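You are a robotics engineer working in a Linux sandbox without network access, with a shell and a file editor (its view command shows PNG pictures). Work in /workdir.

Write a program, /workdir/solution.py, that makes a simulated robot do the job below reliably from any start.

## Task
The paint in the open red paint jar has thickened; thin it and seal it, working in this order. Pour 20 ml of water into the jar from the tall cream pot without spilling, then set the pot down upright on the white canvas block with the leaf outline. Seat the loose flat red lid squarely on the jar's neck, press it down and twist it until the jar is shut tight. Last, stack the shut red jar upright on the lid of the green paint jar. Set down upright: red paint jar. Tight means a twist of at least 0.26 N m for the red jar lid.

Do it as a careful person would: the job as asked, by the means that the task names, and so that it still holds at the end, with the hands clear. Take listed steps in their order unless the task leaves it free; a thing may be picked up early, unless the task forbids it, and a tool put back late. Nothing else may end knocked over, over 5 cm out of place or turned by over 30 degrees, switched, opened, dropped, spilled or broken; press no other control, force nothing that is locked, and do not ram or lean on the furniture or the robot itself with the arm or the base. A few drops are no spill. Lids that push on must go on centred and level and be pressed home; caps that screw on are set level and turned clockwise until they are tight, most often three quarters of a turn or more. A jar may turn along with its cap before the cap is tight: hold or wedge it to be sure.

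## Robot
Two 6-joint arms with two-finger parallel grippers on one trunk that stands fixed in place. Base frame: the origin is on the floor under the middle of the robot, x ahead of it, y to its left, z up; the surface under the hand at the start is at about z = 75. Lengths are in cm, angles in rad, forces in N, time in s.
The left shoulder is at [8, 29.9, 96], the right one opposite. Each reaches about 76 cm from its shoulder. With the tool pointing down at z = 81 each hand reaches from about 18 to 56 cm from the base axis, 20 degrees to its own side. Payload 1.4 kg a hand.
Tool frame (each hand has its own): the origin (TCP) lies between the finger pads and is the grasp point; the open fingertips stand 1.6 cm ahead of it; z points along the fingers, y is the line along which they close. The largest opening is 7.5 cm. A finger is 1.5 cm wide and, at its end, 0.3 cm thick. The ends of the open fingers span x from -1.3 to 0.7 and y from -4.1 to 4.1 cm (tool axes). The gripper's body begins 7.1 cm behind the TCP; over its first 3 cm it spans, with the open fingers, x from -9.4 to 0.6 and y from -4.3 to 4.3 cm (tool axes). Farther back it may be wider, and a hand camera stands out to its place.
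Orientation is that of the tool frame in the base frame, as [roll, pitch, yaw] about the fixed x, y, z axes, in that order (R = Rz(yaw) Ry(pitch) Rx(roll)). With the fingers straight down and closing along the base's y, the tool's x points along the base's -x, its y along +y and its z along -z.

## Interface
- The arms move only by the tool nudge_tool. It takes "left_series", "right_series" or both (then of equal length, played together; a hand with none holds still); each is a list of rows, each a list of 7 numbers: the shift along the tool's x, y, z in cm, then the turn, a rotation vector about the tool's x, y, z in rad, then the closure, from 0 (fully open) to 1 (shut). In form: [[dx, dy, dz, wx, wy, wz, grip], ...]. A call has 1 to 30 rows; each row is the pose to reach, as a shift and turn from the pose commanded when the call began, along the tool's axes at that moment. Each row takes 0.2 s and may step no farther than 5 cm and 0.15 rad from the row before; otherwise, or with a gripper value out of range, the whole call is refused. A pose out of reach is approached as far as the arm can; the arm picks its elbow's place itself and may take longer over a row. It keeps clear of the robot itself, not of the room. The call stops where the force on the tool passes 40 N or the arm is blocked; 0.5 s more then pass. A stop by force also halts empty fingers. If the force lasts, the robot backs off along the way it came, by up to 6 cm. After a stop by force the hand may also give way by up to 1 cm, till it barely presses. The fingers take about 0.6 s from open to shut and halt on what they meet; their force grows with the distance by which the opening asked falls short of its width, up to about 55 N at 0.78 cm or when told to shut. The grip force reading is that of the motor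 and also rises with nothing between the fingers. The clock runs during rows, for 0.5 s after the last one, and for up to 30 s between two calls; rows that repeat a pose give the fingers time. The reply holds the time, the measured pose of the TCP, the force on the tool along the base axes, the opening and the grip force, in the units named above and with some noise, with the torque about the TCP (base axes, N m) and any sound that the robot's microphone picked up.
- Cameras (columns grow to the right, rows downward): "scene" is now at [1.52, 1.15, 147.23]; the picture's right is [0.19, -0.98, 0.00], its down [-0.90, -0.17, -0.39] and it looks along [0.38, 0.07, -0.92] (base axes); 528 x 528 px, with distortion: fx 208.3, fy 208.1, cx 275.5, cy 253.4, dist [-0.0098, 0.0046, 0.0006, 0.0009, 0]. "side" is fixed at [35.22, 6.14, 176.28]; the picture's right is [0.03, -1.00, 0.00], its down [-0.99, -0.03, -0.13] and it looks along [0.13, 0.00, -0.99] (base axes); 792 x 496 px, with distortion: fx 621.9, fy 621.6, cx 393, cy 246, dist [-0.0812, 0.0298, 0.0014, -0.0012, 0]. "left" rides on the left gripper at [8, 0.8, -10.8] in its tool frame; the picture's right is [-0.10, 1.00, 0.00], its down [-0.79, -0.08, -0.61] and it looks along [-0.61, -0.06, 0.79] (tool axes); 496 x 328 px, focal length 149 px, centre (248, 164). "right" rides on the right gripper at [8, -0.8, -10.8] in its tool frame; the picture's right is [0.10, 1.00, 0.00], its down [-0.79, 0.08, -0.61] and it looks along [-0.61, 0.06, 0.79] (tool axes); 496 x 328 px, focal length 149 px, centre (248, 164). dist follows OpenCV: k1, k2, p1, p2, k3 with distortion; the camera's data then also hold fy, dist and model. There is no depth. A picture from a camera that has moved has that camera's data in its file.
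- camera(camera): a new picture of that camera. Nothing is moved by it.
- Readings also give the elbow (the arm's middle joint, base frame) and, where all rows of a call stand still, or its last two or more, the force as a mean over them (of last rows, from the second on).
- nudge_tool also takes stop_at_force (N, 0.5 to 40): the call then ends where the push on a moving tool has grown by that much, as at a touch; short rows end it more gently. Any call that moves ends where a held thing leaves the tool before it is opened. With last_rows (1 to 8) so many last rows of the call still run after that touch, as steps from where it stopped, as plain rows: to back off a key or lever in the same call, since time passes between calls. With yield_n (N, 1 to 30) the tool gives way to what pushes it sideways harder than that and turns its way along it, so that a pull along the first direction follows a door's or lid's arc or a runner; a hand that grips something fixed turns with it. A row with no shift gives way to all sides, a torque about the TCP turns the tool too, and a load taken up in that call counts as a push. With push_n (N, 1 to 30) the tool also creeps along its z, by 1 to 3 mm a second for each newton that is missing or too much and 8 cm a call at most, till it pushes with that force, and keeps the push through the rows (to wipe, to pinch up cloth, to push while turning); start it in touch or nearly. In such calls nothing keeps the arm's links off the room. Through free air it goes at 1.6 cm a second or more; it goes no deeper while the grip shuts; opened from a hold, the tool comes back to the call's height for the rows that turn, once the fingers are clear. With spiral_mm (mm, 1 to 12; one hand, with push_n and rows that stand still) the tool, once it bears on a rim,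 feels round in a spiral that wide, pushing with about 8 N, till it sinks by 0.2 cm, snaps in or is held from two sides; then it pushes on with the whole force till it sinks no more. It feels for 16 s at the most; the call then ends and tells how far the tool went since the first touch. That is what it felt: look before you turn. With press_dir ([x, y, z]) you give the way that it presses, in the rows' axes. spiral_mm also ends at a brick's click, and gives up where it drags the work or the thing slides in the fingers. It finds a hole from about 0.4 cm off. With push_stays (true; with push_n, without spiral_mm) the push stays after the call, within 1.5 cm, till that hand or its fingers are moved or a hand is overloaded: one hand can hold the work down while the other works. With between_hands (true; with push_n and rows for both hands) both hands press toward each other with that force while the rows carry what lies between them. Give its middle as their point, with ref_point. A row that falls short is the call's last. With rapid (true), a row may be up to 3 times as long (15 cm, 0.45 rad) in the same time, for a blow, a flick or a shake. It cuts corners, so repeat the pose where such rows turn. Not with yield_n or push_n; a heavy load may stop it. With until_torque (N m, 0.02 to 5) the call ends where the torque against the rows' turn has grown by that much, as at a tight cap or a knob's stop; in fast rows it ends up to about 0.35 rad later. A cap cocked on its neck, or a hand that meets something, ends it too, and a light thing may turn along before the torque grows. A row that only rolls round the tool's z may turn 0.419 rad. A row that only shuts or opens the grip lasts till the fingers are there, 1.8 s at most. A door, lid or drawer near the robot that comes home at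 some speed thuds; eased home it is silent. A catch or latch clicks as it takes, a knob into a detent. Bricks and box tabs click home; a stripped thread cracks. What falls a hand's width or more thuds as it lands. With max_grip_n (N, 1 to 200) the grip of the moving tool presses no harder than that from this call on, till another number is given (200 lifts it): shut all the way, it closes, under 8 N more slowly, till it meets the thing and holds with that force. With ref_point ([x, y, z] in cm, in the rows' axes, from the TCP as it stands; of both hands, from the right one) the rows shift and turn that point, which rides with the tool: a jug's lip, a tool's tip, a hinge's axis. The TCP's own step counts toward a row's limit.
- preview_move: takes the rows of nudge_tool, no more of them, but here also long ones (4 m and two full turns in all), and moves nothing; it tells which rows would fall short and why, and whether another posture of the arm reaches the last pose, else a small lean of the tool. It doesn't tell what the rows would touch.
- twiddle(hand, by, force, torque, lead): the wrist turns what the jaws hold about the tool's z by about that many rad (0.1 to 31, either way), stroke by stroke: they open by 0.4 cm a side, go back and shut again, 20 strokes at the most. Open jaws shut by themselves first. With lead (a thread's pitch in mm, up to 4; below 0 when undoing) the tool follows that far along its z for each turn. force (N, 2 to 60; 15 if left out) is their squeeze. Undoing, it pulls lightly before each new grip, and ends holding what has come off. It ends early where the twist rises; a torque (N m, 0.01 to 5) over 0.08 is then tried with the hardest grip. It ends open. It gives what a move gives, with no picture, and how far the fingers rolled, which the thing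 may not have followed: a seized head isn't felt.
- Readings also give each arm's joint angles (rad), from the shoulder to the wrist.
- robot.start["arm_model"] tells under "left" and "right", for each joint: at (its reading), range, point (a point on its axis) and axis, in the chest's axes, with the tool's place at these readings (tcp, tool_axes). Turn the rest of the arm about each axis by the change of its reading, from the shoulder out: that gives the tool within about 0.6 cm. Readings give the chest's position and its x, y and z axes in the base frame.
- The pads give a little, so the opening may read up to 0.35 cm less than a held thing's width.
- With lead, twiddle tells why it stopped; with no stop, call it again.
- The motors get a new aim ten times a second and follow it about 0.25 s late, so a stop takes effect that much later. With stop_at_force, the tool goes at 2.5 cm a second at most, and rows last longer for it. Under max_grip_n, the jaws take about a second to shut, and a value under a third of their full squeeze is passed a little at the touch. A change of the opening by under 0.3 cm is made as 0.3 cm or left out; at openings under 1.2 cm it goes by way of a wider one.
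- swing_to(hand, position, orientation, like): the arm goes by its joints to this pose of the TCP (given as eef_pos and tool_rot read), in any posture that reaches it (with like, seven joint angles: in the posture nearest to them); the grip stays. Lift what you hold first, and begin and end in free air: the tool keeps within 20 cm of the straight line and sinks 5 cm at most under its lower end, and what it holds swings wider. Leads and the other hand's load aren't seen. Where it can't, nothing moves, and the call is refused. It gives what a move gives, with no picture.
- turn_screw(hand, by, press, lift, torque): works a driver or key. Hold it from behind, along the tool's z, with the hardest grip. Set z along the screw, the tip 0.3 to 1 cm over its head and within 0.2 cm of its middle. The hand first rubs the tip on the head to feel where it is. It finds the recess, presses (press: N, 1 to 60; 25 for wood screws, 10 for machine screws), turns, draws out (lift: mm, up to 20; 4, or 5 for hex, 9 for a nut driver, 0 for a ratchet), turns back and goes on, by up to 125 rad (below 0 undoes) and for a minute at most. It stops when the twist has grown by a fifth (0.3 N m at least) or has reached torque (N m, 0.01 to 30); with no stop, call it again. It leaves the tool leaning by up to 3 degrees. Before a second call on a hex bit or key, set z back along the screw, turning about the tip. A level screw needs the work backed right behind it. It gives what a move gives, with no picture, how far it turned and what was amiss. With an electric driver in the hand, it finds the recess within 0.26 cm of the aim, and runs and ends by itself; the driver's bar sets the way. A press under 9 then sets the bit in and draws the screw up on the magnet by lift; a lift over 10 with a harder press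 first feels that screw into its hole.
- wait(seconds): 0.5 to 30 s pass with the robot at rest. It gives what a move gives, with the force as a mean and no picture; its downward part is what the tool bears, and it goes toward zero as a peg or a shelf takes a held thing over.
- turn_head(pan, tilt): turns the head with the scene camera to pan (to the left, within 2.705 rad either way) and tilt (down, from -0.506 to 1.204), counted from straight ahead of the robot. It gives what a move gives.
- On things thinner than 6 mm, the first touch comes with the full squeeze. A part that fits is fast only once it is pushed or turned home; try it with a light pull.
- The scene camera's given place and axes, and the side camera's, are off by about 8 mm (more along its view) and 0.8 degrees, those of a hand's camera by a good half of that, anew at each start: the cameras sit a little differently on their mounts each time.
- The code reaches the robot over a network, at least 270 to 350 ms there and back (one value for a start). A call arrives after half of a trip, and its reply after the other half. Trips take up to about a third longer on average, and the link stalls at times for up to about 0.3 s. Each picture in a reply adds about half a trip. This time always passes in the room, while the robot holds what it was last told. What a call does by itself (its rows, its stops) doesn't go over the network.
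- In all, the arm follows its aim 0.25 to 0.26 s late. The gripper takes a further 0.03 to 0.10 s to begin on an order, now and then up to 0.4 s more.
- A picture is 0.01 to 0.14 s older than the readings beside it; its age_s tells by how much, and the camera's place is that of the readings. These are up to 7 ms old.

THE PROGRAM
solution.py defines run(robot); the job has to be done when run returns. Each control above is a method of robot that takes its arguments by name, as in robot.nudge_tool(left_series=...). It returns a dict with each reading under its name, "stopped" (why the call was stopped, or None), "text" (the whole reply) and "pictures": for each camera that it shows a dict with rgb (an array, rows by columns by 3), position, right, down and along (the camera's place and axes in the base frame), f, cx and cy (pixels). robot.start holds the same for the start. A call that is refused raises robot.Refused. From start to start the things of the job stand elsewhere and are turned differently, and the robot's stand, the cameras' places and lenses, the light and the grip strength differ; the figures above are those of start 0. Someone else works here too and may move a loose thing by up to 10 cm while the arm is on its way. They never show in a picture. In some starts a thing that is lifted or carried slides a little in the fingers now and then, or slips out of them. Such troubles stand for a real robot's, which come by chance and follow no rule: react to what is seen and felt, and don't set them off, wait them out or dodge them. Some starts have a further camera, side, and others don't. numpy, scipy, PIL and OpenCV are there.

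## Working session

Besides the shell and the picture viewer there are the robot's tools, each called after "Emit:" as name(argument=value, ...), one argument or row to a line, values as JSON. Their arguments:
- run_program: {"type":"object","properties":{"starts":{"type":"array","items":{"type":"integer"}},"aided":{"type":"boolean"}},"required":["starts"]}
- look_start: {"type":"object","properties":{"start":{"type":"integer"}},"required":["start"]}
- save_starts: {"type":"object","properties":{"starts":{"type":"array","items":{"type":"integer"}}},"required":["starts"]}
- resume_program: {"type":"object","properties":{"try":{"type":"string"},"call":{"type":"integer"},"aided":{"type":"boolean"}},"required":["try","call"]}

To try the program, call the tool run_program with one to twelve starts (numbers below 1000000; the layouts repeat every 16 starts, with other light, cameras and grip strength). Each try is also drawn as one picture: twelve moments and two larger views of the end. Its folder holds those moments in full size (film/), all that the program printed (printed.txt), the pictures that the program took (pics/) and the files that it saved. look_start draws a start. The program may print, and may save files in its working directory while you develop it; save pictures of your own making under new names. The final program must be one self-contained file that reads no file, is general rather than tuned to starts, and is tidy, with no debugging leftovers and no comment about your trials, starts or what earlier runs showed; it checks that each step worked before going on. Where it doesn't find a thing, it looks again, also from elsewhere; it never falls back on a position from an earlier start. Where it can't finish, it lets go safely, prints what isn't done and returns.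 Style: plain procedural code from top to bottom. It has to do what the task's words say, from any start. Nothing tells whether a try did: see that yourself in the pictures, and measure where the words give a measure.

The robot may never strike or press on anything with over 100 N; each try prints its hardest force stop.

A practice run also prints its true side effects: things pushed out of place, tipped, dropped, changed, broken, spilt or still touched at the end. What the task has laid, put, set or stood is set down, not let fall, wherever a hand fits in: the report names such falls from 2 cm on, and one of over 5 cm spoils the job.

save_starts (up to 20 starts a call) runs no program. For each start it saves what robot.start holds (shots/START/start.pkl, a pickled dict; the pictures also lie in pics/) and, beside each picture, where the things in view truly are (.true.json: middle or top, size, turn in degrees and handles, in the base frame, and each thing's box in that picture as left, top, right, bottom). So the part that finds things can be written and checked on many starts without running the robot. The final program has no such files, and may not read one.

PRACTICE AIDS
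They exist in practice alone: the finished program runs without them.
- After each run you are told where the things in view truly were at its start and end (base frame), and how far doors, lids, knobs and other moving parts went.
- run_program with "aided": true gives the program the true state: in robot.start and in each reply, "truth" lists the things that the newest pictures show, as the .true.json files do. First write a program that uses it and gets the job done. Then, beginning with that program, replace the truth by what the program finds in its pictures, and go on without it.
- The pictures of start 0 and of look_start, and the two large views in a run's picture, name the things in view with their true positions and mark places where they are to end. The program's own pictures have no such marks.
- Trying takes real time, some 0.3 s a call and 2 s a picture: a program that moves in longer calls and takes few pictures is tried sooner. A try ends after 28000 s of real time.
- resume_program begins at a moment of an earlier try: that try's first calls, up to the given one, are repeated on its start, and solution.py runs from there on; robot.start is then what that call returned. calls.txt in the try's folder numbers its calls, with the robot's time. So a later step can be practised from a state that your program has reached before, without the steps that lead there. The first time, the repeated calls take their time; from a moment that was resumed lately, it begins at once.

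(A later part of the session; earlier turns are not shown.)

```bash
cd /workdir/dev; cat p1_arm.py p2_cam.py
```

```text
"""Thin the red paint with 20 ml of water, seal the jar and stack it on the green jar.

Lengths are in cm, angles in rad, volumes in ml.  A pose is [x, y, z, heading, pitch] of the
TCP in the base frame, with the jaws closing level and the pitch counted down from the level.
"""
from itertools import chain
from types import SimpleNamespace

import cv2
import numpy as np
from scipy import ndimage
from scipy.optimize import least_squares
from scipy.spatial.distance import cdist
from scipy.spatial.transform import Rotation

TABLE = 75.0
UP = np.array([0.0, 0.0, 1.0])
JOINTS = [0, 1, 3, 4, 5, 6]                 # the readings hold an unused third joint
FRICTION_LAG = np.array([0.004, 0.013, 0.009, 0.008, 0.0065, 0.005])
STIFFNESS = np.array([8000, 8000, 8000, 1000, 1000, 1000])      # N cm per rad
FULL_OPENING = 7.5
SQUEEZE = 0.75                              # a firm grip, yet no snapping shut that would flick a slipping thing over
HEADINGS = np.arange(-18, 18) * np.pi / 18

world = SimpleNamespace(head_error=np.zeros(6), body_margin=0.0, clutter=np.full((2, 2), 99.0), wrong_canvases=[],
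                        levels=[], poured=0.0, capped=False)


class Trouble(Exception):
    """A step didn't go as it should."""


# ---------------------------------------------------------------- geometry

def turn(vector):
    return Rotation.from_rotvec(vector).as_matrix()


def turn_vector(matrix):
    return Rotation.from_matrix(matrix).as_rotvec()


def about(axis, angle):
    """Rotation matrices about the x, y or z axis (0, 1, 2), for one angle or many."""
    angle = np.asarray(angle, float)
    i, j = (axis + 1) % 3, (axis + 2) % 3
    matrix = np.zeros(angle.shape + (3, 3))
    matrix[..., axis, axis] = 1
    matrix[..., i, i] = matrix[..., j, j] = np.cos(angle)
    matrix[..., j, i] = np.sin(angle)
    matrix[..., i, j] = -np.sin(angle)
    return matrix


def tool_axes(heading, pitch):
    """The tool pointing to `heading`, `pitch` below the level, with the jaws closing level."""
    return about(2, heading) @ about(1, np.pi / 2 + np.asarray(pitch))


def level_way(heading):
    heading = np.asarray(heading, float)
    return np.stack([np.cos(heading), np.sin(heading), 0 * heading], -1)


def heading_of(vector):
    return np.arctan2(vector[..., 1], vector[..., 0])


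def wrapped(angle):
    return (angle + np.pi) % (2 * np.pi) - np.pi


def length(vector):
    return np.linalg.norm(vector, axis=-1)


def at_height(place, z):
    return np.array([place[0], place[1], z], float)


def choices(*options):
    """Every combination of the options, as flat arrays."""
    return [grid.ravel() for grid in np.meshgrid(*options)]


def poses_at(position, heading, pitch):
    """An array of poses from positions, headings and pitches that broadcast together."""
    return np.stack(np.broadcast_arrays(*np.moveaxis(position, -1, 0), heading, pitch), -1)


def moved(poses, up=0.0, back=0.0):
    """Poses raised by `up` and drawn back along the fingers by `back`."""
    position = poses[..., :3] + up * UP - back * tool_axes(poses[..., 3], poses[..., 4])[..., 2]
    return poses_at(position, poses[..., 3], poses[..., 4])


# ---------------------------------------------------------------- the arms

def make_arm(name, start):
    """Link lengths, state and (so far zero) corrections of one arm."""
    model = start["arm_model"][name]
    points, at = np.array(model["point"]), np.array(model["at"])
    axes, tcp = np.array(model["tool_axes"]).T, np.array(model["tcp"])
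    wrist = points[6] + axes[:, 2] * ((points[5] - points[6]) @ axes[:, 2])
    forearm = points[4] - points[3]
    sign = model["axis"][0][2]
    arm = SimpleNamespace(
        name=name, sign=sign, limits=np.array(model["range"])[JOINTS].T,
        base=at_height(points[0], 0) + start["chest position"], shoulder=length((points[1] - points[0])[:2]),
        upper=length(points[3] - points[1]), fore=length(forearm), link=length(wrist - points[4]),
        bend=at[1] + at[3] - np.arctan2(forearm @ level_way(sign * at[0]), forearm[2]),
        tip=axes.T @ (tcp - wrist), offsets=np.zeros(6), sag=0.0, droop=np.zeros(6), weight=0.0, closure=0.0, load=None)
    read_arm(arm, start)
    arm.aim = arm.joints
    picture = start["pictures"][name]
    position, axes = forward(arm, arm.joints, true=False)
    arm.read_mount = arm.mount = (axes.T @ (picture["position"] - position), axes.T @ camera_axes(picture))
    return arm


def read_arm(arm, reply):
    axes = Rotation.from_euler("xyz", reply[arm.name + "_tool_rot"]).as_matrix()
    arm.joints = inverse(arm, np.array(reply[arm.name + "_eef_pos"]), axes, true=False)[0]
    arm.opening = reply[arm.name + "_gripper_width"]
    arm.force = np.array(reply[arm.name + "_ft_force"])
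    arm.torque = np.array(reply[arm.name + "_ft_torque"])


def skeleton(arm, joints, true=True):
    """Elbow, forearm's end, wrist, TCP and tool axes for joint readings (one set or many)."""
    q = np.moveaxis(joints + arm.offsets * true, -1, 0)
    out = level_way(arm.sign * q[0])
    elbow, forearm_end, wrist = [
        size * (np.sin(angle)[..., None] * out + np.cos(angle)[..., None] * UP)
        for size, angle in ((arm.upper, q[1]), (arm.fore, q[1] + q[2] - arm.bend), (arm.link, q[1] + q[2] + q[3]))]
    elbow = elbow + arm.base + arm.shoulder * out + arm.sag * true * UP
    forearm_end = forearm_end + elbow
    wrist = wrist + forearm_end
    axes = (about(2, arm.sign * q[0]) @ about(1, q[1] + q[2] + q[3])
            @ about(0, arm.sign * (q[4] - np.pi / 2)) @ about(2, arm.sign * q[5]))
    return elbow, forearm_end, wrist, wrist + axes @ arm.tip, axes


def forward(arm, joints, true=True):
    return skeleton(arm, joints, true)[3:]


def pose_of(arm):
    position, axes = forward(arm, arm.joints)
    heading = heading_of(axes[:, 1]) - np.pi / 2
    return np.r_[position, heading, np.arctan2(-axes[2, 2], axes[:, 2] @ level_way(heading))]


def inverse(arm, position, axes, true=True):
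    """Joint readings for poses (one or many), and how far (rad) they stay from the joints' ends."""
    wrist = position - axes @ arm.tip - arm.base - arm.sag * true * UP
    yaw = heading_of(wrist)
    local = about(2, -yaw) @ axes
    pitch = np.arctan2(local[..., 0, 2], local[..., 2, 2]) % (2 * np.pi)
    out = length(wrist[..., :2]) - arm.shoulder - arm.link * np.sin(pitch)
    up = wrist[..., 2] - arm.link * np.cos(pitch)
    cosine = (out ** 2 + up ** 2 - arm.upper ** 2 - arm.fore ** 2) / (2 * arm.upper * arm.fore)
    fold = np.arccos(np.clip(cosine, -1, 1))
    lean = np.arctan2(out, up) - np.arctan2(arm.fore * np.sin(fold), arm.upper + arm.fore * np.cos(fold))
    joints = np.stack([arm.sign * yaw, lean, fold + arm.bend, pitch - lean - fold - arm.bend,
                       np.pi / 2 - arm.sign * np.arcsin(np.clip(local[..., 1, 2], -1, 1)),
                       arm.sign * np.arctan2(local[..., 1, 0], local[..., 1, 1])], -1) - arm.offsets * true
    room = np.minimum(joints - arm.limits[0], arm.limits[1] - joints).min(-1)
    return joints, np.minimum(room, np.where(cosine < 1, fold - 0.15, -1))


def joints_for(arm, poses):
    return inverse(arm, poses[..., :3], tool_axes(poses[..., 3], poses[..., 4]))


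# ---------------------------------------------------------------- moving

def note(reply):
    """Take in a reply's readings, and mind a thing that has left a hand."""
    for arm in world.arms:
        read_arm(arm, reply)
    for arm in world.arms:
        if arm.load and arm.opening < arm.load.width - SQUEEZE + 0.2:
            name, arm.load, arm.weight = arm.load.thing.name, None, 0.0
            raise Trouble(f"the {name} slipped from the {arm.name} hand")


def pause(seconds=0.5):
    note(world.robot.wait(seconds=seconds))


def droop(arm, joints):
    """How far the joints must be aimed beyond a posture to bear the weight in the hand."""
    heights = forward(arm, joints + np.r_[np.zeros((1, 6)), 1e-4 * np.eye(6)])[0][:, 2]
    return arm.weight * (heights[1:] - heights[0]) / 1e-4 / STIFFNESS


def steps_between(arm, path):
    """The shift and the turn of the tool between consecutive joint readings."""
    position, axes = forward(arm, path, true=False)
    return length(np.diff(position, axis=0)), length(turn_vector(axes[1:] @ axes[:-1].transpose(0, 2, 1)))


def resampled(path, way, marks):
    return np.stack([np.interp(marks, way, column) for column in np.transpose(path)], -1)


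def aims_for(arm, path, slack):
    """Aims that lead each joint along a path by its friction lag, its droop and, unless `slack`, other strain."""
    strain = arm.aim - arm.joints - arm.droop
    lag = np.clip(strain, -FRICTION_LAG, FRICTION_LAG)
    strain = np.clip(strain - lag, -120 / STIFFNESS, 120 / STIFFNESS)
    aims = [arm.aim]
    for before, joints in zip([arm.joints, *path], path):
        strain = strain - slack * np.clip(strain, -0.01, 0.01)
        lag = np.clip(lag + 4 * (joints - before), -FRICTION_LAG, FRICTION_LAG)
        arm.droop = arm.droop + np.clip(droop(arm, joints) - arm.droop, -0.02, 0.02)
        aims.append(np.clip(joints + lag + strain + arm.droop, *arm.limits))
    shift, swing = steps_between(arm, np.array(aims))
    way = np.r_[0, np.cumsum(1 + np.floor(np.maximum(shift / 4.7, swing / 0.145)))]
    return resampled(aims, way, np.arange(1, way[-1] + 1))


def follow(arm, path, slack=False):
    """Run through joint readings, one a row."""
    aims = aims_for(arm, path, slack)
    for first in range(0, len(aims), 30):
        position, axes = forward(arm, arm.aim, true=False)
        there, turned = forward(arm, aims[first:first + 30], true=False)
        rows = np.c_[(there - position) @ axes, turn_vector(axes.T @ turned), np.full(len(there), arm.closure)]
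        reply = world.robot.nudge_tool(**{arm.name + "_series": rows.tolist()})
        read_arm(arm, reply)
        short = "out of reach" in reply["text"]
        arm.aim = arm.joints + arm.droop * short if reply["stopped"] or short else aims[first:first + 30][-1]
        note(reply)
        if short:
            world.body_margin += 0.7
        if reply["stopped"] or short:
            raise Trouble(f"the {arm.name} arm " + (reply["stopped"] or "fell short"))


def timed(arm, path, speed):
    """Resample a joint path into rows of about `speed` cm a second, easing in and out."""
    shift, swing = steps_between(arm, path)
    way = np.r_[0, np.cumsum(np.maximum(shift, 30 * swing) + 1e-6)]
    count = int(np.ceil(way[-1] / (0.2 * speed)))
    paces = np.ones(1) if count == 1 else np.minimum(np.minimum(np.arange(1, count + 3), np.arange(count + 2, 0, -1)), 3)
    return resampled(path, way, way[-1] * np.cumsum(paces) / paces.sum())


def route(arm, poses):
    """Poses every 2 cm or so through waypoints, swinging about the shoulder in between."""
    poses = np.array(poses)
    bearing = heading_of(poses[:, :3] - arm.base)
    polar = np.c_[length(poses[:, :2] - arm.base[:2]), bearing, poses[:, 2], wrapped(poses[:, 3] - bearing), poses[:, 4]]
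    counts = 2 + (length(np.diff(polar, axis=0) * (1, 40, 1, 15, 15)) / 2).astype(int)
    pieces = [np.linspace(a, b, count)[1:] for a, b, count in zip(polar, polar[1:], counts)]
    reach, bearing, z, heading, pitch = np.concatenate([polar[:1], *pieces]).T
    return np.c_[arm.base[:2] + reach[:, None] * level_way(bearing)[:, :2], z, heading + bearing, pitch]


def glide(arm, *poses, speed=8.0, slack=False):
    """Move through the poses."""
    path, room = joints_for(arm, route(arm, [pose_of(arm), *poses]))
    if room[1:].min() < -0.03:
        raise Trouble(f"the {arm.name} hand can't reach {np.round(poses[-1][:3], 1)}")
    path[0] = arm.joints
    follow(arm, timed(arm, path, speed), slack)


def miss_of(arm, pose):
    """How far the hand is from a pose, counting 0.1 rad as 1 cm."""
    position, axes = forward(arm, arm.joints)
    return max(length(position - pose[:3]), 10 * length(turn_vector(axes @ tool_axes(*pose[3:]).T)))


def settle(arm, pose, within=0.15, tries=4):
    """Creep onto a nearby pose against the joints' friction.  Returns the miss that is left."""
    for _ in range(tries):
        if within < miss_of(arm, pose) < 2.0:
            glide(arm, pose, speed=5.0)
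    return miss_of(arm, pose)


def bear(arm, weight, slack=True):
    """Make the hand, where it is, bear a weight in N; with a negative one it presses down."""
    arm.weight = weight
    follow(arm, [arm.joints] * (3 + int(abs(droop(arm, arm.joints) - arm.droop).max() / 0.02)), slack)


def set_jaws(arm, opening):
    arm.closure = float(np.clip(1 - opening / FULL_OPENING, 0, 1))
    note(world.robot.nudge_tool(**{arm.name + "_series": [[0, 0, 0, 0, 0, 0, arm.closure]]}))


def grip(arm, width):
    """Close the jaws on something of that width.  Returns whether they have it."""
    set_jaws(arm, width - SQUEEZE)
    return 0.2 - SQUEEZE < arm.opening - width < 0.3


# ---------------------------------------------------------------- cameras

def camera_axes(picture):
    return Rotation.from_matrix(np.stack([picture["right"], picture["down"], picture["along"]], 1)).as_matrix()


def make_view(camera, picture):
    """A picture with its lens and its camera's pose, as given and as corrected."""
    view = SimpleNamespace(
        camera=camera, rgb=np.ascontiguousarray(picture["rgb"]), given=(np.array(picture["position"]), camera_axes(picture)),
        focal=np.array([picture["f"], picture.get("fy", picture["f"])]), middle=np.array([picture["cx"], picture["cy"]]) - 0.5,
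        dist=np.array(picture.get("dist", np.zeros(5)), float), arm=getattr(world, camera, None))
    if view.arm:
        axes = view.given[1] @ view.arm.read_mount[1].T
        view.joints = inverse(view.arm, view.given[0] - axes @ view.arm.read_mount[0], axes, true=False)[0]
    place_view(view)
    return view


def place_view(view):
    if view.arm:
        position, axes = forward(view.arm, view.joints)
        view.position, view.axes = position + axes @ view.arm.mount[0], axes @ view.arm.mount[1]
    else:
        view.position = view.given[0] + view.given[1] @ world.head_error[:3]
        view.axes = view.given[1] @ turn(world.head_error[3:])


def look(camera):
    return make_view(camera, world.robot.camera(camera=camera)["pictures"][camera])


def project(view, points):
    """Pixels of points in the base frame; those behind the camera land far outside the picture."""
    local = (points - view.position) @ view.axes
    depth = np.maximum(local[..., 2], 1e-3)
    x, y = np.clip(local[..., 0] / depth, -9, 9), np.clip(local[..., 1] / depth, -9, 9)
    k1, k2, p1, p2, k3 = view.dist
    r2 = x * x + y * y
    scale = 1 + r2 * (k1 + r2 * (k2 + r2 * k3))
    bent = np.stack([x * scale + 2 * p1 * x * y + p2 * (r2 + 2 * x * x),
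                     y * scale + 2 * p2 * x * y + p1 * (r2 + 2 * y * y)], -1)
    return np.where(local[..., 2:] > 0.5, bent * view.focal + view.middle, -1e4)


def sample(image, pixels):
    """Image values at a 2-D array of pixel places; zero outside the picture."""
    return cv2.remap(image, pixels.astype(np.float32), None, cv2.INTER_LINEAR)


def plane_grid(low, high, step, z):
    x, y = np.meshgrid(np.arange(low[0], high[0], step), np.arange(low[1], high[1], step), indexing="ij")
    return np.stack([x, y, np.full_like(x, z)], -1)


def tints(rgb):
    """Logarithms of red over green and of blue over green."""
    logs = np.log(rgb.astype(np.float32) + 8)
    return logs[..., 0] - logs[..., 1], logs[..., 2] - logs[..., 1]


def wood_mask(rgb):
    red, blue = tints(cv2.GaussianBlur(rgb, (0, 0), 1.2))
    return (red > 0.1) & (red < 0.62) & (blue < -0.33) & (blue < 0.1 - 1.1 * red)


# ---------------------------------------------------------------- self-calibration

def table_features(view):
    """Marks in the table's grain: places on the table, rays in the camera's axes, descriptors."""
    low, step = np.array([15.0, -55.0]), 0.14
    grid = plane_grid(low, (90, 55), step, TABLE)
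    pixels = project(view, grid)
    grey = cv2.remap(cv2.cvtColor(view.rgb, cv2.COLOR_RGB2GRAY), pixels.astype(np.float32), None, cv2.INTER_CUBIC)
    usable = cv2.erode(wood_mask(view.rgb).astype(np.uint8), np.ones((5, 5)), borderValue=0)
    usable = sample(usable, pixels) * (view.position[2] - TABLE > 0.35 * length(grid - view.position))
    marks, descriptors = cv2.SIFT_create(2000, contrastThreshold=0.012, edgeThreshold=20).detectAndCompute(grey, usable)
    places = low + step * (np.array([mark.pt[::-1] for mark in marks]).reshape(-1, 2) - 0.25)
    rays = (np.c_[places, np.full(len(places), TABLE)] - view.position) @ view.axes
    return places, rays / rays[:, 2:], descriptors


def match_features(first, second, reach):
    """Rays to the marks that two pictures share, or None."""
    if min(len(first[0]), len(second[0])) < 20:
        return None
    a, b = first[2], second[2]
    unlike = (a * a).sum(1)[:, None] + (b * b).sum(1) - 2 * a @ b.T
    unlike[cdist(first[0], second[0]) > reach] = 1e9
    best = np.argpartition(unlike, 1, axis=1)[:, :2]
    scores = np.take_along_axis(unlike, best, 1)
    i = np.flatnonzero((scores[:, 0] < 0.68 * scores[:, 1]) & (scores[:, 1] < 1e9))
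    j = best[i, 0]
    if len(i) < 15:
        return None
    mapping, agree = cv2.findHomography(first[0][i], second[0][j], cv2.RANSAC, 0.25)
    if mapping is None or agree.sum() < 15:
        return None
    keep = np.flatnonzero(agree)[:80]
    return first[1][i[keep]], second[1][j[keep]]


def transfer_error(first, second, rays, seen):
    """Pixel errors of table marks carried over from one camera pose to another."""
    ways = rays @ first.axes.T
    local = (first.position + ways * ((TABLE - first.position[2]) / ways[:, 2:]) - second.position) @ second.axes
    return (local[:, :2] / local[:, 2:] - seen[:, :2]) * second.focal


def apply_errors(errors, views):
    """Set both arms' joint offsets, sag and camera mounts, the head camera's error, and each picture's play."""
    for arm, part in zip(world.arms, errors[:26].reshape(2, 13)):
        arm.offsets, arm.sag = part[:6], part[6]
        arm.mount = (arm.read_mount[0] + part[7:10], turn(part[10:]) @ arm.read_mount[1])
    world.head_error = errors[26:32]
    for view, play in zip(views, errors[32:].reshape(-1, 6)):
        place_view(view)
        view.position, view.axes = view.position + play[:3], turn(play[3:]) @ view.axes


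def fit_errors(views, pairs, errors):
    """Gauss-Newton fit of the errors that make the shared marks agree.  Returns them and the median miss."""
    spread = np.r_[([0.007, 0.008, 0.01, 0.05, 0.05, 0.06, 0.15, 0.5, 0.2, 0.7] + [0.006] * 3) * 2,
                   0.6, 0.6, 1.0, [0.012] * 3, ([0.07] * 3 + [0.003] * 3) * len(views)]
    for tolerance in (20, 8, 3, 1.2, 0.7, 0.7):
        poses = []
        for nudge in np.r_[np.eye(32, len(errors)) * 1e-5, np.zeros((1, len(errors)))]:
            apply_errors(errors + nudge, views)
            poses.append([(view.position, view.axes) for view in views])
        slopes = np.zeros((len(views), 6, len(errors)))
        for n, view in enumerate(views):
            slopes[n, :, :32] = np.array([np.r_[pose[n][0] - view.position, turn_vector(pose[n][1] @ view.axes.T)]
                                          for pose in poses[:32]]).T / 1e-5
            slopes[n, :, 32 + 6 * n:38 + 6 * n] = np.eye(6)
        normal, pull, misses = np.diag(spread ** -2), errors / spread ** 2, []
        for (i, j), (rays, seen) in pairs.items():
            miss = transfer_error(views[i], views[j], rays, seen)
            changes = [transfer_error(shifted(views[i], step[:6]), shifted(views[j], step[6:]), rays, seen) - miss
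                       for step in np.eye(12) * 1e-5]
            slope = np.stack(changes, -1).reshape(-1, 12) / 1e-5
            weighted = slope.T / np.repeat(1 + (length(miss) / tolerance) ** 2, 2)
            chain = np.r_[slopes[i], slopes[j]]
            normal += chain.T @ (weighted @ slope) @ chain
            pull += chain.T @ (weighted @ miss.ravel())
            misses.append(length(miss))
        errors = errors - np.linalg.solve(normal, pull)
    apply_errors(errors, views)
    return errors, np.median(np.concatenate(misses))


def shifted(view, step):
    return SimpleNamespace(position=view.position + step[:3], axes=turn(step[3:]) @ view.axes, focal=view.focal)


def calibrate(views):
    """Find where the hands and cameras truly are from the table's grain.  Returns whether that worked."""
    errors = np.zeros(32 + 6 * len(views))
    apply_errors(errors, views)
    for reach in (9.0, 2.0):
        features = [table_features(view) for view in views]
        pairs = {(i, j): match_features(features[i], features[j], reach) for i in range(len(views)) for j in range(i)}
        pairs = {key: pair for key, pair in pairs.items() if pair}
        if not pairs:
            return False
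        errors, miss = fit_errors(views, pairs, errors)
    links = [sum(n in key for key in pairs) for n in range(len(views))]
    print(f"calibration: {len(pairs)} pairs of pictures agree within {miss:.2f} px")
    return miss < 1 and all(sum(view.arm is arm and count > 1 for view, count in zip(views, links)) >= 5 for arm in world.arms)
```

```bash
cd /workdir/dev; cat p3_find.py p4_plan.py
```

```text
# ---------------------------------------------------------------- finding things

def make_thing(name, radius, height, mix, rims, half=(0.0, 0.0), **holding):
    """`mix` weighs the colours that set the thing off; a rim is (radius, far height, near height, sign)."""
    return SimpleNamespace(name=name, radius=radius, height=height, mix=mix, rims=rims, half=half, yaw=0.0, foot=None, **holding)


RING = [(2.55, 4.7, 4.7, 1), (2.25, 4.7, 4.7, -1)]
LID = make_thing("red lid", 2.55, 1.4, (1, -2, 1), [(2.55, 1.4, 0.0, 1)],
                 grip=1.95, opening=6.5, weight=0.2, pitches=(np.pi / 2, 1.3, 1.1), slant=np.pi / 2)
JAR = make_thing("red jar", 3.0, 6.0, (1, -2, 1), RING,
                 grip=3.2, opening=7.5, weight=1.8, pitches=(np.pi / 2, 1.3, 1.0, 0.8, 0.64), slant=np.pi / 2)
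POT = make_thing("pot", 3.55, 10.0, (0, 0, 1), [(3.55, 10, 10, 1), (3.15, 10, 10, -1)],
                 grip=5.5, opening=7.5, weight=3.0, pitches=(0.55, 0.7, 0.85, 1.1, 1.35), slant=0.55)
GREEN = make_thing("green jar", 3.0, 6.3, (-1, 1.5, -0.5), [(2.55, 6.3, 4.9, 1)])
CANVAS = make_thing("leaf canvas", 0.0, 1.6, (0, 0, 1), [(0.0, 1.6, 0.0, 1)], half=(9.0, 6.5))
THINGS = [LID, JAR, POT, GREEN, CANVAS]
AROUND = level_way(np.arange(48) * np.pi / 24)


def slopes_of(view, mix, blur=0.9):
    image = view.rgb.astype(np.float32) @ np.float32(mix)
    return np.stack([ndimage.gaussian_filter(image, blur, order=order) for order in ((0, 1), (1, 0))], -1)


def sample_finely(image, pixels):
    places = np.moveaxis(pixels, -1, 0)[::-1]
    return np.stack([ndimage.map_coordinates(plane, places, order=1) for plane in np.moveaxis(image, -1, 0)], -1)


def outline(radius, half, yaw):
    """Points along a circle, or else a rectangle, about the origin, and the outward direction at each."""
    if radius:
        return radius * AROUND, AROUND
    corners = np.array([(1, -1, 0), (1, 1, 0), (-1, 1, 0), (-1, -1, 0)]) * (*half, 0) @ about(2, yaw).T
    sides = [np.linspace(a, b, 14)[1:-1] for a, b in zip(corners, np.roll(corners, -1, 0))]
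    return np.concatenate(sides), level_way(yaw + np.repeat(np.arange(4), 12) * np.pi / 2)


def rim_scores(view, slopes, thing, feet, yaw=0.0):
    """How well (up to 1) the picture's edges follow the rims of a thing standing at each of `feet`."""
    middle, scores = feet.mean(0), []
    for radius, far, near, sign in thing.rims:
        rim, ways = outline(radius, thing.half, yaw)
        rim = rim + np.where(((view.position - middle - rim) * ways).sum(1) > 0, near, far)[:, None] * UP
        along = project(view, middle + rim + 0.01 * np.cross(UP, ways)) - project(view, middle + rim)
        outward = along[:, ::-1] * (-1, 1) / (length(along)[:, None] + 1e-9)
        rise = (sample_finely(slopes, project(view, feet[:, None] + rim)) * outward).sum(-1)
        scores.append(np.tanh(-sign * rise / 15).mean(1))
    return np.mean(scores, 0)


def locate(view, thing, guess, reach=2.5, yaw=0.0):
    """The best place for a thing's foot near `guess`, and its score."""
    slopes = slopes_of(view, thing.mix)
    for span, step in ((reach, 0.12), (0.2, 0.02)):
        feet = plane_grid(guess - span, guess + span + step / 2, step, guess[2]).reshape(-1, 3)
        scores = rim_scores(view, slopes, thing, feet, yaw)
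        guess = feet[scores.argmax()]
    return guess, scores.max()


def bare_side(view, foot):
    """The heading of the middle of the jar's side that has no label."""
    wall = foot + JAR.radius * AROUND + np.array([2.1, 2.5, 2.9])[:, None, None] * UP
    coloured = np.clip((sample(np.subtract(*tints(view.rgb)), project(view, wall)).mean(0) - 0.52) / 0.2, -1, 1)
    rays = view.position - wall[0]
    facing = np.maximum((rays * AROUND).sum(1) / length(rays[:, :2]) - 0.3, 0)
    fits = np.where(AROUND @ AROUND.T > 0.09, 1, -1) @ (facing * coloured)
    return heading_of(np.exp(4 * (fits - fits.max())) @ AROUND)


def may_show_leaf(view, canvas):
    """False if a canvas isn't mostly blank, or plainly shows a round drawing where a leaf would be long and narrow."""
    local = plane_grid(1.4 - np.array(canvas.half), np.array(canvas.half) - 1.4, 0.1, canvas.height)
    rgb = sample(view.rgb, project(view, canvas.foot + local @ about(2, canvas.yaw).T))
    grey = rgb[..., 1].astype(np.float32)
    paper = ndimage.grey_closing(grey, 7)
    blank = ndimage.minimum_filter(paper, 9) > 0.7 * np.percentile(paper, 80)
    marks = local[blank & (grey < 0.96 * paper)]
    roundness = np.divide(*np.linalg.eigvalsh(np.cov(marks[:, :2].T))) if len(marks) > 100 else 0
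    print(f"canvas wood {wood_mask(rgb).mean():.2f} blank {blank.mean():.2f} marks {len(marks)} round {roundness:.2f}")  #DEV
    return wood_mask(rgb).mean() < 0.25 and (roundness < 0.62 or blank.mean() < 0.9)


# ---------------------------------------------------------------- keeping clear

CHART_CORNER, CHART_END, CELL = np.array([0.0, -80.0]), np.array([100.0, 80.0]), 1 / 3
CLUTTER_HEIGHT, ARM_MARGIN = 14.0, 1.0


def solid(foot, height, radius=0.0, half=(0.0, 0.0), yaw=0.0):
    """An upright box with rounded corners; without `half` sizes, a cylinder."""
    return SimpleNamespace(foot=np.array(foot, float), height=height, radius=radius, half=half, yaw=yaw)


def trunk():
    """The robot's beam, mast and shoulders, with the margin that its controller keeps."""
    margin = world.body_margin
    return [solid((4, 0, 81 - margin), 9.5 + 2 * margin, 2 + margin, half=(10, 42)), solid((0, 0, 0), 160, 6 + margin),
            solid((6, 30, 83), 18, 6.5 + margin), solid((6, -30, 83), 18, 6.5 + margin)]


def gap_to(body, points):
    """Signed distance of points from a solid."""
    local = (points - body.foot) @ about(2, body.yaw)
    aside = length(np.maximum(abs(local[..., :2]) - body.half, 0)) - body.radius
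    over = abs(local[..., 2] - body.height / 2) - body.height / 2
    return np.hypot(np.maximum(aside, 0), np.maximum(over, 0)) + np.minimum(np.maximum(aside, over), 0)


def hand_balls(arm, opening):
    """Balls [x, y, z, radius] in the tool frame that cover the fingers, the gripper's body and its camera."""
    balls = []
    for z, back, radius in ((1.3, -0.6, 0.3), (0, -1.1, 0.4), (-1.5, -2.4, 0.6), (-3, -3.9, 0.8), (-4.5, -5.4, 1.1), (-6.2, -7.8, 1.4)):
        balls += [(x, side * (opening / 2 + radius), z, radius)
                  for x in np.linspace(0.65 - radius, back, 2 + int(-back / 2)) for side in (1, -1)]
    balls += [(x, y, -8.6, 1.7) for x in (-8, -5.6, -3.2, -0.8) for y in (-3, 0, 3)]
    balls += [(-4.4, 0, z, 3.1) for z in (-11.5, -14.5, -17.5)] + [(x, 0, -12.3, 0.8) for x in (0, 2, 4, 6)]
    return np.array(balls + [(8.6, -0.8 * arm.sign, -12.1, 1.7)])


def load_balls(load):
    """Small balls [x, y, z, radius] in the tool frame along the wall of a round thing that is held."""
    thing = load.thing
    wall = np.array([(thing.radius - 0.3) * way + z * UP
                     for way in AROUND[::4] for z in np.linspace(0.3, thing.height - 0.3, 2 + int(thing.height / 3))])
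    return np.c_[load.foot + wall @ tool_axes(0, load.pitch), np.full(len(wall), 0.3)]


def make_load(thing, pitch, grip):
    """A thing standing upright in a hand of that pitch, its foot (in the tool frame) `grip` under the TCP."""
    return SimpleNamespace(thing=thing, pitch=pitch, foot=-grip * UP @ tool_axes(0, pitch), width=2 * thing.radius)


def arm_balls(arm, joints, opening, load=None):
    """Balls [x, y, z, radius] that cover the forearm, the hand and what it holds, for one posture or many."""
    elbow, forearm_end, wrist, position, axes = skeleton(arm, joints)
    balls = np.r_[hand_balls(arm, opening), load_balls(load)] if load else hand_balls(arm, opening)
    slope, out = joints[..., 1:4].sum(-1)[..., None], level_way(arm.sign * joints[..., 0])
    motor = wrist + 5.3 * (np.sin(slope) * UP - np.cos(slope) * out)
    links = [elbow + part * (forearm_end - elbow) for part in (0.2, 0.4, 0.6, 0.8, 1)] + [(forearm_end + motor) / 2, motor]
    centres = np.concatenate([np.stack(links, -2), position[..., None, :] + balls[:, :3] @ np.swapaxes(axes, -1, -2)], -2)
    radii = np.broadcast_to(np.r_[[4.5] * 5, 4, 3.7, balls[:, 3]], centres.shape[:-1])
    return np.concatenate([centres, radii[..., None]], -1)


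def mate_of(arm):
    return world.left if arm is world.right else world.right


def mate_balls(arm):
    """The other arm's balls, with the margin that the robot's controller keeps."""
    mate = mate_of(arm)
    return arm_balls(mate, mate.joints, mate.opening, mate.load) + (0, 0, 0, ARM_MARGIN)


def held(thing):
    """The arm that holds a thing, or None."""
    return next((arm for arm in world.arms if arm.load and arm.load.thing is thing), None)


def solids(*but):
    """The trunk and the things that stand about, except for those named."""
    return trunk() + [thing for thing in THINGS if thing.foot is not None and not held(thing) and thing not in but]


def map_value(chart, points):
    """Values of a chart of the table at points."""
    return ndimage.map_coordinates(chart, np.moveaxis((points[..., :2] - CHART_CORNER) / CELL, -1, 0), order=1, mode="nearest")


def clearance(balls, bodies, others=None):
    """The least gap (up to 4 cm) of each set of balls to the table, the clutter, the solids and other balls."""
    centres, radii = balls[..., :3], balls[..., 3]
    gaps = centres[..., 2] - TABLE + np.where(radii < 0.5, 2.0, 0.0)
    gaps = np.minimum(gaps, np.maximum(map_value(world.clutter, centres), centres[..., 2] - TABLE - CLUTTER_HEIGHT))
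    for body in bodies:
        gaps = np.minimum(gaps, gap_to(body, centres))
    if others is not None:
        others = others.reshape(-1, 4)
        gaps = np.minimum(gaps, (cdist(centres.reshape(-1, 3), others[:, :3]) - others[:, 3]).min(1).reshape(gaps.shape))
    return np.minimum((gaps - radii).min(-1), 4.0)


def merits(arm, sequences, bodies, opening, load=None, others=None):
    """A score up to 2 for each sequence of poses: negative where it is out of reach or too close to something."""
    joints, room = joints_for(arm, sequences)
    room = room.min(-1)
    scores = np.full(room.shape, -9.0)
    reached = room > 0.04
    if reached.any():
        gaps = clearance(arm_balls(arm, joints[reached], opening, load), bodies, others).min(-1)
        scores[reached] = np.where(gaps > 0.7, np.minimum(gaps, 3) / 3 + np.minimum(room[reached], 0.3) / 0.3, -9)
    return scores


def travel(arm, goal, speed=14.0):
    """Go to a pose by a clear way; with a load, rather round things than over them."""
    here, bodies, others, ways = pose_of(arm), solids(), mate_balls(arm), []
    rises, detours = choices((0, 1.5, 3, 5, 7, 10, 14, 18), (0, -5, 5, -10, 10, -15, 15))
    for n in np.argsort(rises * (4 if arm.load else 1) + 0.8 * abs(detours), kind="stable"):
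        z = min(here[2], goal[2]) + rises[n]
        vias = [moved(here, up=max(z - here[2], 0)), moved(goal, up=max(z - goal[2], 0))]
        if detours[n]:
            direct, aside = route(arm, vias), level_way(heading_of(goal - here) + np.pi / 2)
            vias[1:1] = [direct[int(part * len(direct))] + np.r_[detours[n] * aside, 0, 0] for part in (0.3, 0.7)]
        poses = route(arm, [here, *vias, goal])
        path, room = joints_for(arm, poses)
        if room[1:].min() > min(0, room[0]) - 0.01 and not (arm.load and over_edge(poses)):
            gaps = clearance(arm_balls(arm, path, arm.opening, arm.load), bodies, others)
            steps = 0.4 * np.arange(len(gaps))
            wanted = np.minimum(np.minimum(gaps[0] + steps, gaps[-1] + steps[::-1]) - 0.5, 1.6 if arm.load else 2.0)
            ways.append((min((gaps - wanted).min(), 0), vias))
            if ways[-1][0] == 0:
                break
    lack, vias = max(ways, key=lambda way: way[0], default=(-9, None))
    if lack < -1.2:
        raise Trouble(f"the {arm.name} hand has no clear way to {np.round(goal[:3], 1)}")
    glide(arm, *vias, goal, speed=speed)


def over_edge(poses):
    """Whether a way comes closer to the table's edge than its ends lie."""
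    margins = map_value(world.table, poses)
    return margins.min() < min(margins[0], margins[-1], 5) - 1


def parking_pose(arm):
    return np.array([22, -44 * arm.sign, 98, -0.7 * arm.sign, 1.25])


def park(arm):
    if miss_of(arm, parking_pose(arm)) > 2:
        travel(arm, parking_pose(arm), speed=18)
```

```bash
cd /workdir/dev; cat p5_hand.py p6_survey.py
```

```text
# ---------------------------------------------------------------- taking things and setting them down

APPROACH, CARRYING_HEIGHT, CARRYING_SPEED = 7.5, 1.3, 7.0


def lookout(arm, thing, near):
    """A pose close to `near` from which the hand's camera looks down on a thing with nothing in between."""
    top, load, spread = thing.foot + thing.height * UP, arm.load, np.hypot(*thing.half)
    heading, back, rise, pitch = choices(np.r_[HEADINGS, near[3]], (-6, -3, 0, 4, 8), (4, 6, 8) if load else (6, 8),
                                         [load.pitch] if load else (0.8, 1.0, 1.3, np.pi / 2))
    places = top + (rise[:, None] + spread) * UP - back[:, None] * level_way(heading)
    poses, axes = placing_pose(load, places, heading) if load else poses_at(places, heading, pitch), tool_axes(heading, pitch)
    eyes = poses[:, :3] + axes @ arm.mount[0]
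    flatness = np.maximum(0.8 - np.arctan2(eyes[:, 2] - top[2], length(eyes[:, :2] - top[:2])), 0)
    costs = 2 * abs(wrapped(heading - near[3])) + abs(pitch - near[4]) + 0.2 * length(eyes - top) + (3 if load else 5) * flatness
    nearest = (thing.foot + UP if thing is JAR and not load else top) + (thing.radius + spread) * level_way(heading_of(eyes - top))
    middle, edge = [((point - eyes)[:, None] @ axes @ arm.mount[1])[:, 0] for point in (top, nearest)]
    usable = np.flatnonzero((middle[:, 1] < -(0.1 + 0.02 * spread) * middle[:, 2]) & (edge[:, 1] > -1.03 * edge[:, 2]))
    for n in usable[np.argsort(costs[usable])]:
        lines = np.linspace(top + outline(thing.radius, thing.half, thing.yaw)[0][::4], eyes[n], 20)[1:]
        screens = solids(thing) + ([solid(places[n], load.thing.height, load.thing.radius)] if load else [])
        hidden = np.min([gap_to(body, lines) for body in screens], (0, 1)) < 0.2
        if (hidden.mean() < (0.4 if thing is CANVAS else 0.1)
                and merits(arm, poses[n, None, None], solids(), arm.opening, load, mate_balls(arm))[0] > 0.8):
            return poses[n]
    raise Trouble(f"the {arm.name} hand can't get a look at the {thing.name}")


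def sight(arm, thing, near=None):
    """Look closely at a thing and correct its place.  Returns the view."""
    if not mate_of(arm).load:
        park(mate_of(arm))
    near = np.r_[thing.foot, heading_of(thing.foot - arm.base), 1.0] if near is None else near
    travel(arm, lookout(arm, thing, near), CARRYING_SPEED if arm.load else 14)
    pause()
    view = look(arm.name)
    yaws = thing.yaw + np.array((-0.1, -0.05, 0, 0.05, 0.1) if thing is CANVAS else (0,))
    foot, score, yaw = max([(*locate(view, thing, thing.foot, yaw=yaw), yaw) for yaw in yaws], key=lambda fit: fit[1])
    print(f"sight {thing.name} {foot} moved {foot - thing.foot} score {score:.2f}")  #DEV
    if score < 0.2:
        raise Trouble(f"the {thing.name} isn't where it was")
    thing.foot, thing.yaw = foot, bare_side(view, foot) if thing is JAR else yaw
    return view


def check_still_there(arm, thing):
    """Make sure at the last moment that the hand's camera sees no bare wood where a thing should be."""
    view = look(arm.name)
    rim, outward = outline(thing.radius, thing.half, thing.yaw)
    places = thing.foot + min(thing.height, 1.6) * UP + np.linspace(0, rim - 1.3 * outward, 5)[1:]
    share = sample(colours_of(view.rgb).plain.astype(np.float32), project(view, places)).mean()
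    print(f"wood on {thing.name} {share:.2f}")  #DEV
    if share > 0.3:
        raise Trouble(f"the {thing.name} isn't where it was")


def nearest_arms(place):
    return sorted(world.arms, key=lambda arm: length(place - arm.base))


def drawn_back(thing, poses, share=1.0):
    """Poses on the way by which the fingers come to a thing and leave it."""
    way = tool_axes(poses[..., 3], np.minimum(poses[..., 4], thing.slant))[..., 2]
    return poses_at(poses[..., :3] - share * APPROACH * way, poses[..., 3], poses[..., 4])


def placing_pose(load, foot, heading):
    """The pose in which a load stands upright at `foot`."""
    return poses_at(foot - tool_axes(heading, load.pitch) @ load.foot, heading, load.pitch)


def carried_foot(arm):
    position, axes = forward(arm, arm.joints)
    return position + axes @ arm.load.foot


def handholds(arm, load, feet):
    """Merits, by place and heading, of taking up a load that stands at one of `feet`, or of leaving it there."""
    thing, poses = load.thing, placing_pose(load, np.array(feet)[:, None], HEADINGS)
    free = merits(arm, np.stack([drawn_back(thing, poses, share) for share in (0, 0.5, 1)], 2), solids(thing), thing.opening)
    laden = merits(arm, moved(poses, up=2)[:, :, None], solids(thing), load.width, load)
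    awkward = 0.1 * abs(wrapped(HEADINGS - heading_of(poses[..., :3] - arm.base)))
    return np.minimum(free, laden) + 0.2 - awkward


def pick_up(arm, load, heading, lift=CARRYING_HEIGHT):
    """Take a thing in the planned way and lift it a little."""
    thing = load.thing
    set_jaws(arm, thing.opening)
    sight(arm, thing, placing_pose(load, thing.foot, heading))
    grasp = placing_pose(load, thing.foot, heading)
    travel(arm, drawn_back(thing, grasp))
    if thing is not JAR:
        check_still_there(arm, thing)
    glide(arm, drawn_back(thing, grasp, 0.6), speed=6)
    settle(arm, drawn_back(thing, grasp, 0.6))
    glide(arm, grasp, speed=4)
    if settle(arm, grasp) > 0.8:
        raise Trouble(f"the {arm.name} hand didn't get to the {thing.name}")
    if not grip(arm, load.width):
        raise Trouble(f"the {arm.name} hand missed the {thing.name}")
    position, axes = forward(arm, arm.joints)
    load.foot, load.pitch = (thing.foot - position) @ axes * (1, 0, 1), pose_of(arm)[4]
    arm.load, arm.weight = load, thing.weight
    glide(arm, moved(pose_of(arm), up=lift), speed=3)


def set_down(arm, foot, heading):
    """Stand what the hand holds at `foot`, let go and draw back."""
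    thing, pose = arm.load.thing, placing_pose(arm.load, foot, heading)
    travel(arm, moved(pose, up=CARRYING_HEIGHT), CARRYING_SPEED)
    settle(arm, moved(pose, up=CARRYING_HEIGHT))
    if thing is POT and foot[2] > TABLE + 1:
        check_still_there(arm, CANVAS)
    glide(arm, moved(pose, up=0.2), speed=2)
    settle(arm, moved(pose, up=0.2), within=0.25, tries=2)
    bear(arm, -3)
    print(f"set down {thing.name}: {pose_of(arm) - pose}")  #DEV
    if pose_of(arm)[2] < pose[2] - 0.7:
        bear(arm, thing.weight)
        glide(arm, moved(pose, up=CARRYING_HEIGHT), speed=4)
        raise Trouble(f"nothing took the weight of the {thing.name}")
    bear(arm, 0)
    arm.load, thing.foot = None, foot
    set_jaws(arm, thing.opening)
    glide(arm, *[drawn_back(thing, pose_of(arm), share) for share in (0.5, 1)], speed=5)


def bare_spots(thing, gap=3.0):
    """Places on the table within reach where a thing can stand with that gap all round."""
    spots = plane_grid((10, -60), (70, 60), 2, TABLE).reshape(-1, 3)
    gaps = np.min([map_value(world.bare, spots), *(gap_to(body, spots + 0.5 * UP) for body in solids(thing))], 0)
    return spots[gaps > thing.radius + gap]


def best_move(thing, start, feet, yaw=None):
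    """The best way to carry a thing from `start`, or from the hand that has it, to one of `feet`, or None.

    The first of `feet` is preferred, and with `yaw` a way that leaves the thing turned so.
    """
    holder, best = held(thing) if start is None else None, None
    for arm in [holder] if holder else world.arms:
        for load in [arm.load] if holder else [make_load(thing, pitch, thing.grip) for pitch in thing.pitches]:
            taking = np.full(len(HEADINGS), 2.0) if holder else handholds(arm, load, [start])[0]
            if taking.max() < 0:
                continue
            leaving = handholds(arm, load, feet) - 0.12 * length(feet - feet[0])[:, None]
            scores = taking[:, None, None] + leaving + 2
            if yaw is not None:
                scores = scores - np.maximum(abs(wrapped(thing.yaw + HEADINGS - HEADINGS[:, None] - yaw)) - 0.2, 0)[:, None]
            scores[(taking < 0)[:, None, None] | (leaving < -5)] = -9
            i, n, j = np.unravel_index(scores.argmax(), scores.shape)
            if scores.max() > (best.score if best else -9):
                best = SimpleNamespace(score=scores.max(), arm=arm, load=load, taking=HEADINGS[i], foot=feet[n], leaving=HEADINGS[j])
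    return best


def take_for(thing, feet, yaw=None):
    """Get a thing into a hand that can stand it at one of `feet`, by way of a bare spot if need be.  Returns the move."""
    start = None if held(thing) else thing.foot
    move = best_move(thing, start, np.array(feet), yaw)
    if not move:
        here, spots = pose_of(held(thing))[:3] if held(thing) else thing.foot, bare_spots(thing)
        for spot in spots[np.argsort(length(spots - at_height(here, TABLE)) + 0.5 * length(spots - feet[0]))[:120:2]]:
            if best_move(thing, start, spot[None]) and best_move(thing, spot, np.array(feet)):
                bring(thing, [spot])
                move = best_move(thing, thing.foot, np.array(feet), yaw)
                break
    if not move:
        raise Trouble(f"no hand can bring the {thing.name} to {np.round(feet[0], 1)}")
    if not held(thing):
        pick_up(move.arm, move.load, move.taking)
    return move


def bring(thing, feet, yaw=None):
    """Stand a thing at one of `feet`.  Returns the arm that did it."""
    move = take_for(thing, feet, yaw)
    set_down(move.arm, move.foot, move.leaving)
    return move.arm


# ---------------------------------------------------------------- surveying the table

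def colours_of(rgb):
    """Where a picture is red, green, pale, white, wooden and plainly wooden, and how light it is."""
    red, blue = tints(cv2.GaussianBlur(rgb, (0, 0), 0.7))
    wood = wood_mask(rgb)
    light = np.log(rgb[..., 1] + 8.0)
    off = [image - (np.median(image[wood]) if wood.any() else 0) for image in (red, blue, light)]
    pale = (abs(red) < 0.22) & (blue > -0.33)
    return SimpleNamespace(red=(red > 0.4) & (red + blue > 0.25), green=red < -0.2, pale=pale, white=pale & (off[2] > 0.21),
                           wood=wood, plain=wood & (abs(off[1]) < 0.22) & (off[2] < 0.3), light=light)


def chart_points(z=TABLE):
    return plane_grid(CHART_CORNER, CHART_END, CELL, z)


def charted(view, image, height=0.0):
    """A picture drawn onto the level plane at that height over the table."""
    return sample(image.astype(np.float32), project(view, chart_points(TABLE + height)))


def mean_between(chart, inner, outer, half=(0.0, 0.0), yaw=0.0):
    """A chart's mean at these distances round each cell, or round a rectangle centred there."""
    size = CELL * np.ceil((outer + np.hypot(*half)) / CELL)
    local = plane_grid((-size, -size), (size + CELL / 2, size + CELL / 2), CELL, 0) @ about(2, yaw)
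    distance = length(np.maximum(abs(local[..., :2]) - half, 0))
    kernel = (distance >= inner) & (distance <= outer)
    return cv2.filter2D(chart, -1, kernel / kernel.sum())


def hull_of(pixels, shape):
    hull = cv2.convexHull(np.round(pixels).astype(np.int32))
    return cv2.fillConvexPoly(np.zeros(shape[:2], np.uint8), hull, 1) > 0


def covered_by(view, bodies, margin):
    """The pixels that solids cover in a picture."""
    mask = np.zeros(view.rgb.shape[:2], bool)
    for body in bodies:
        rim = outline(0 if any(body.half) else 1, np.add(body.half, body.radius), body.yaw)
        rim = body.foot + rim[0] * (1 if any(body.half) else body.radius) + margin * rim[1]
        pixels = project(view, np.r_[rim, rim + body.height * UP])
        if pixels.min() > -1e4:
            mask |= hull_of(pixels, mask.shape)
    return mask


def robot_solids():
    """The trunk and the arms."""
    bodies = trunk()
    for arm in world.arms:
        upper = np.c_[np.linspace(arm.base, skeleton(arm, arm.joints)[0], 6), np.full(6, 6.0)]
        bodies += [solid(ball[:3] - ball[3] * UP, 2 * ball[3], ball[3])
                   for ball in np.r_[upper, arm_balls(arm, arm.joints, arm.opening, arm.load)]]
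    return bodies


def place_scores(view, seen, thing):
    """How much (up to about 1) the colours round each cell fit a thing standing there, and the turn that fits best."""
    if thing is CANVAS:
        known = charted(view, ~covered_by(view, robot_solids(), 0.0), thing.height)
        white = known * charted(view, seen.white * 1.0 - seen.wood, thing.height)
        scores = np.array([sum(sign * mean_between(white, *band, thing.half, yaw) / (mean_between(known, *band, thing.half, yaw) + 0.15)
                               for sign, band in ((0.7, (0, 0)), (-0.5, (0.5, 2)))) for yaw in HEADINGS[:18]])
        return scores.max(0), HEADINGS[scores.argmax(0)]
    if thing is POT:
        scores = mean_between(charted(view, seen.pale, thing.height), 0, 3.4) - mean_between(charted(view, seen.white, thing.height), 0, 2.7)
    elif thing is JAR and not world.capped:
        red = charted(view, seen.red & ~covered_by(view, [body for body in solids() if body is LID], 1.0), 2.5)
        scores = 1.3 * mean_between(red, 0, 2.7) - 4 * mean_between(red, 4.8, 6)
    else:
        colour = charted(view, seen.green if thing is GREEN else seen.red, thing.height)
        light = charted(view, seen.light, thing.height)
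        uneven = np.sqrt(abs(mean_between(light ** 2, 0, 1.6) - mean_between(light, 0, 1.6) ** 2))
        scores = mean_between(colour, 0, 2.1) - mean_between(colour, 3.3, 4.3) - 2 * uneven
    return scores, np.full(scores.shape, thing.yaw)


def search(view, thing):
    """Look for a thing all over the table within the hands' reach.  Returns whether it was found."""
    points, found = chart_points(), []
    reach = np.min([length(points[..., :2] - arm.base[:2]) for arm in world.arms], 0)
    scores, yaws = place_scores(view, colours_of(view.rgb), thing)
    scores = scores * (world.table > 0) * (reach < 72)
    for place in world.wrong_canvases if thing is CANVAS else []:
        scores[length(points - place) < 8] = 0
    while scores.max() > 0.55 and len(found) < 12:
        n = np.unravel_index(scores.argmax(), scores.shape)
        foot, rim = locate(view, thing, points[n], 1.5, yaws[n])
        if thing is CANVAS:
            found.append((scores[n] - reach[n] / 100, points[n], yaws[n]))
        elif thing is JAR and not world.capped:
            found.append((scores[n], points[n], yaws[n]))
        elif rim > 0.3:
            found.append((scores[n] + rim, foot, yaws[n]))
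        scores[length(points - points[n]) < (12 if thing is CANVAS else 2)] = 0
    if found:
        _, thing.foot, thing.yaw = max(found, key=lambda entry: entry[0])
    return bool(found)


def chart_table(view):
    """Chart how far each cell lies within the table's top, which is the hull of the wood in a picture."""
    wood = ndimage.binary_opening(charted(view, wood_mask(view.rgb)) > 0.5, iterations=3)
    world.table = CELL * ndimage.distance_transform_edt(hull_of(np.argwhere(wood)[:, ::-1], wood.shape))


def chart_clutter(view):
    """Chart how far each cell is from other things on the table, and from anything but bare table in plain view."""
    robot, things = covered_by(view, robot_solids(), 2.0), covered_by(view, solids()[len(trunk()):], 2.0)
    table = hull_of(project(view, chart_points()[world.table > 0]), robot.shape)
    strange = table & ~colours_of(view.rgb).plain & ~robot & ~things
    clutter = np.any([ndimage.binary_opening(charted(view, strange, z) > 0.5, iterations=4) for z in (0, 3, 6)], 0)
    world.clutter = CELL * ndimage.distance_transform_edt(~clutter) if clutter.any() else np.full(clutter.shape, 99.0)
    world.bare = CELL * ndimage.distance_transform_edt((world.table > 0) & ~clutter & (charted(view, ~robot) > 0.99))


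def viewpoints(arm):
    """Poses from which a hand's camera sees the table from many sides."""
    reach, bearing, heading, pitch, z = np.array([
        (34, 0.35, 0.0, 1.45, 93), (40, 0.6, 0.95, 1.3, 91), (38, 0.75, -0.95, 1.4, 92), (53, 0.7, 0.0, 0.95, 91),
        (41, 0.6, -0.8, 0.9, 91), (42, 0.5, 0.7, 0.9, 91), (42, 0.85, 0.0, 1.5, 90)]).T
    places = at_height(arm.base, 0) + reach[:, None] * level_way(arm.sign * bearing) + z[:, None] * UP
    return poses_at(places, arm.sign * (bearing + heading), pitch)


def sweep_to(arm, pose):
    """Go to a pose by the joints' shortest way, high over the table."""
    follow(arm, timed(arm, np.linspace(arm.joints, joints_for(arm, pose)[0], 12), 16))


def overview(pan=0.0):
    note(world.robot.turn_head(pan=pan, tilt=1.0))
    return look("scene")


def hand_views():
    """Pictures of the table from each hand's viewpoints in turn."""
    for arm in world.arms:
        for pose in viewpoints(arm):
            sweep_to(arm, pose)
            pause()
            yield look(arm.name)
        sweep_to(arm, parking_pose(arm))


def survey(things):
    """Find things on the table, from elsewhere if need be, and chart the rest."""
    for arm in world.arms:
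        park(arm)
    first = overview()
    chart_table(first)
    for thing in things:
        thing.foot = None
    for view in chain([first], map(overview, (-0.5, 0.5)), hand_views()):
        missing = [thing.name for thing in things if thing.foot is None and not search(view, thing)]
        if not missing:
            break
    for arm in world.arms:
        park(arm)
    chart_clutter(first)
    if missing:
        raise Trouble("not found: " + ", ".join(missing))
```

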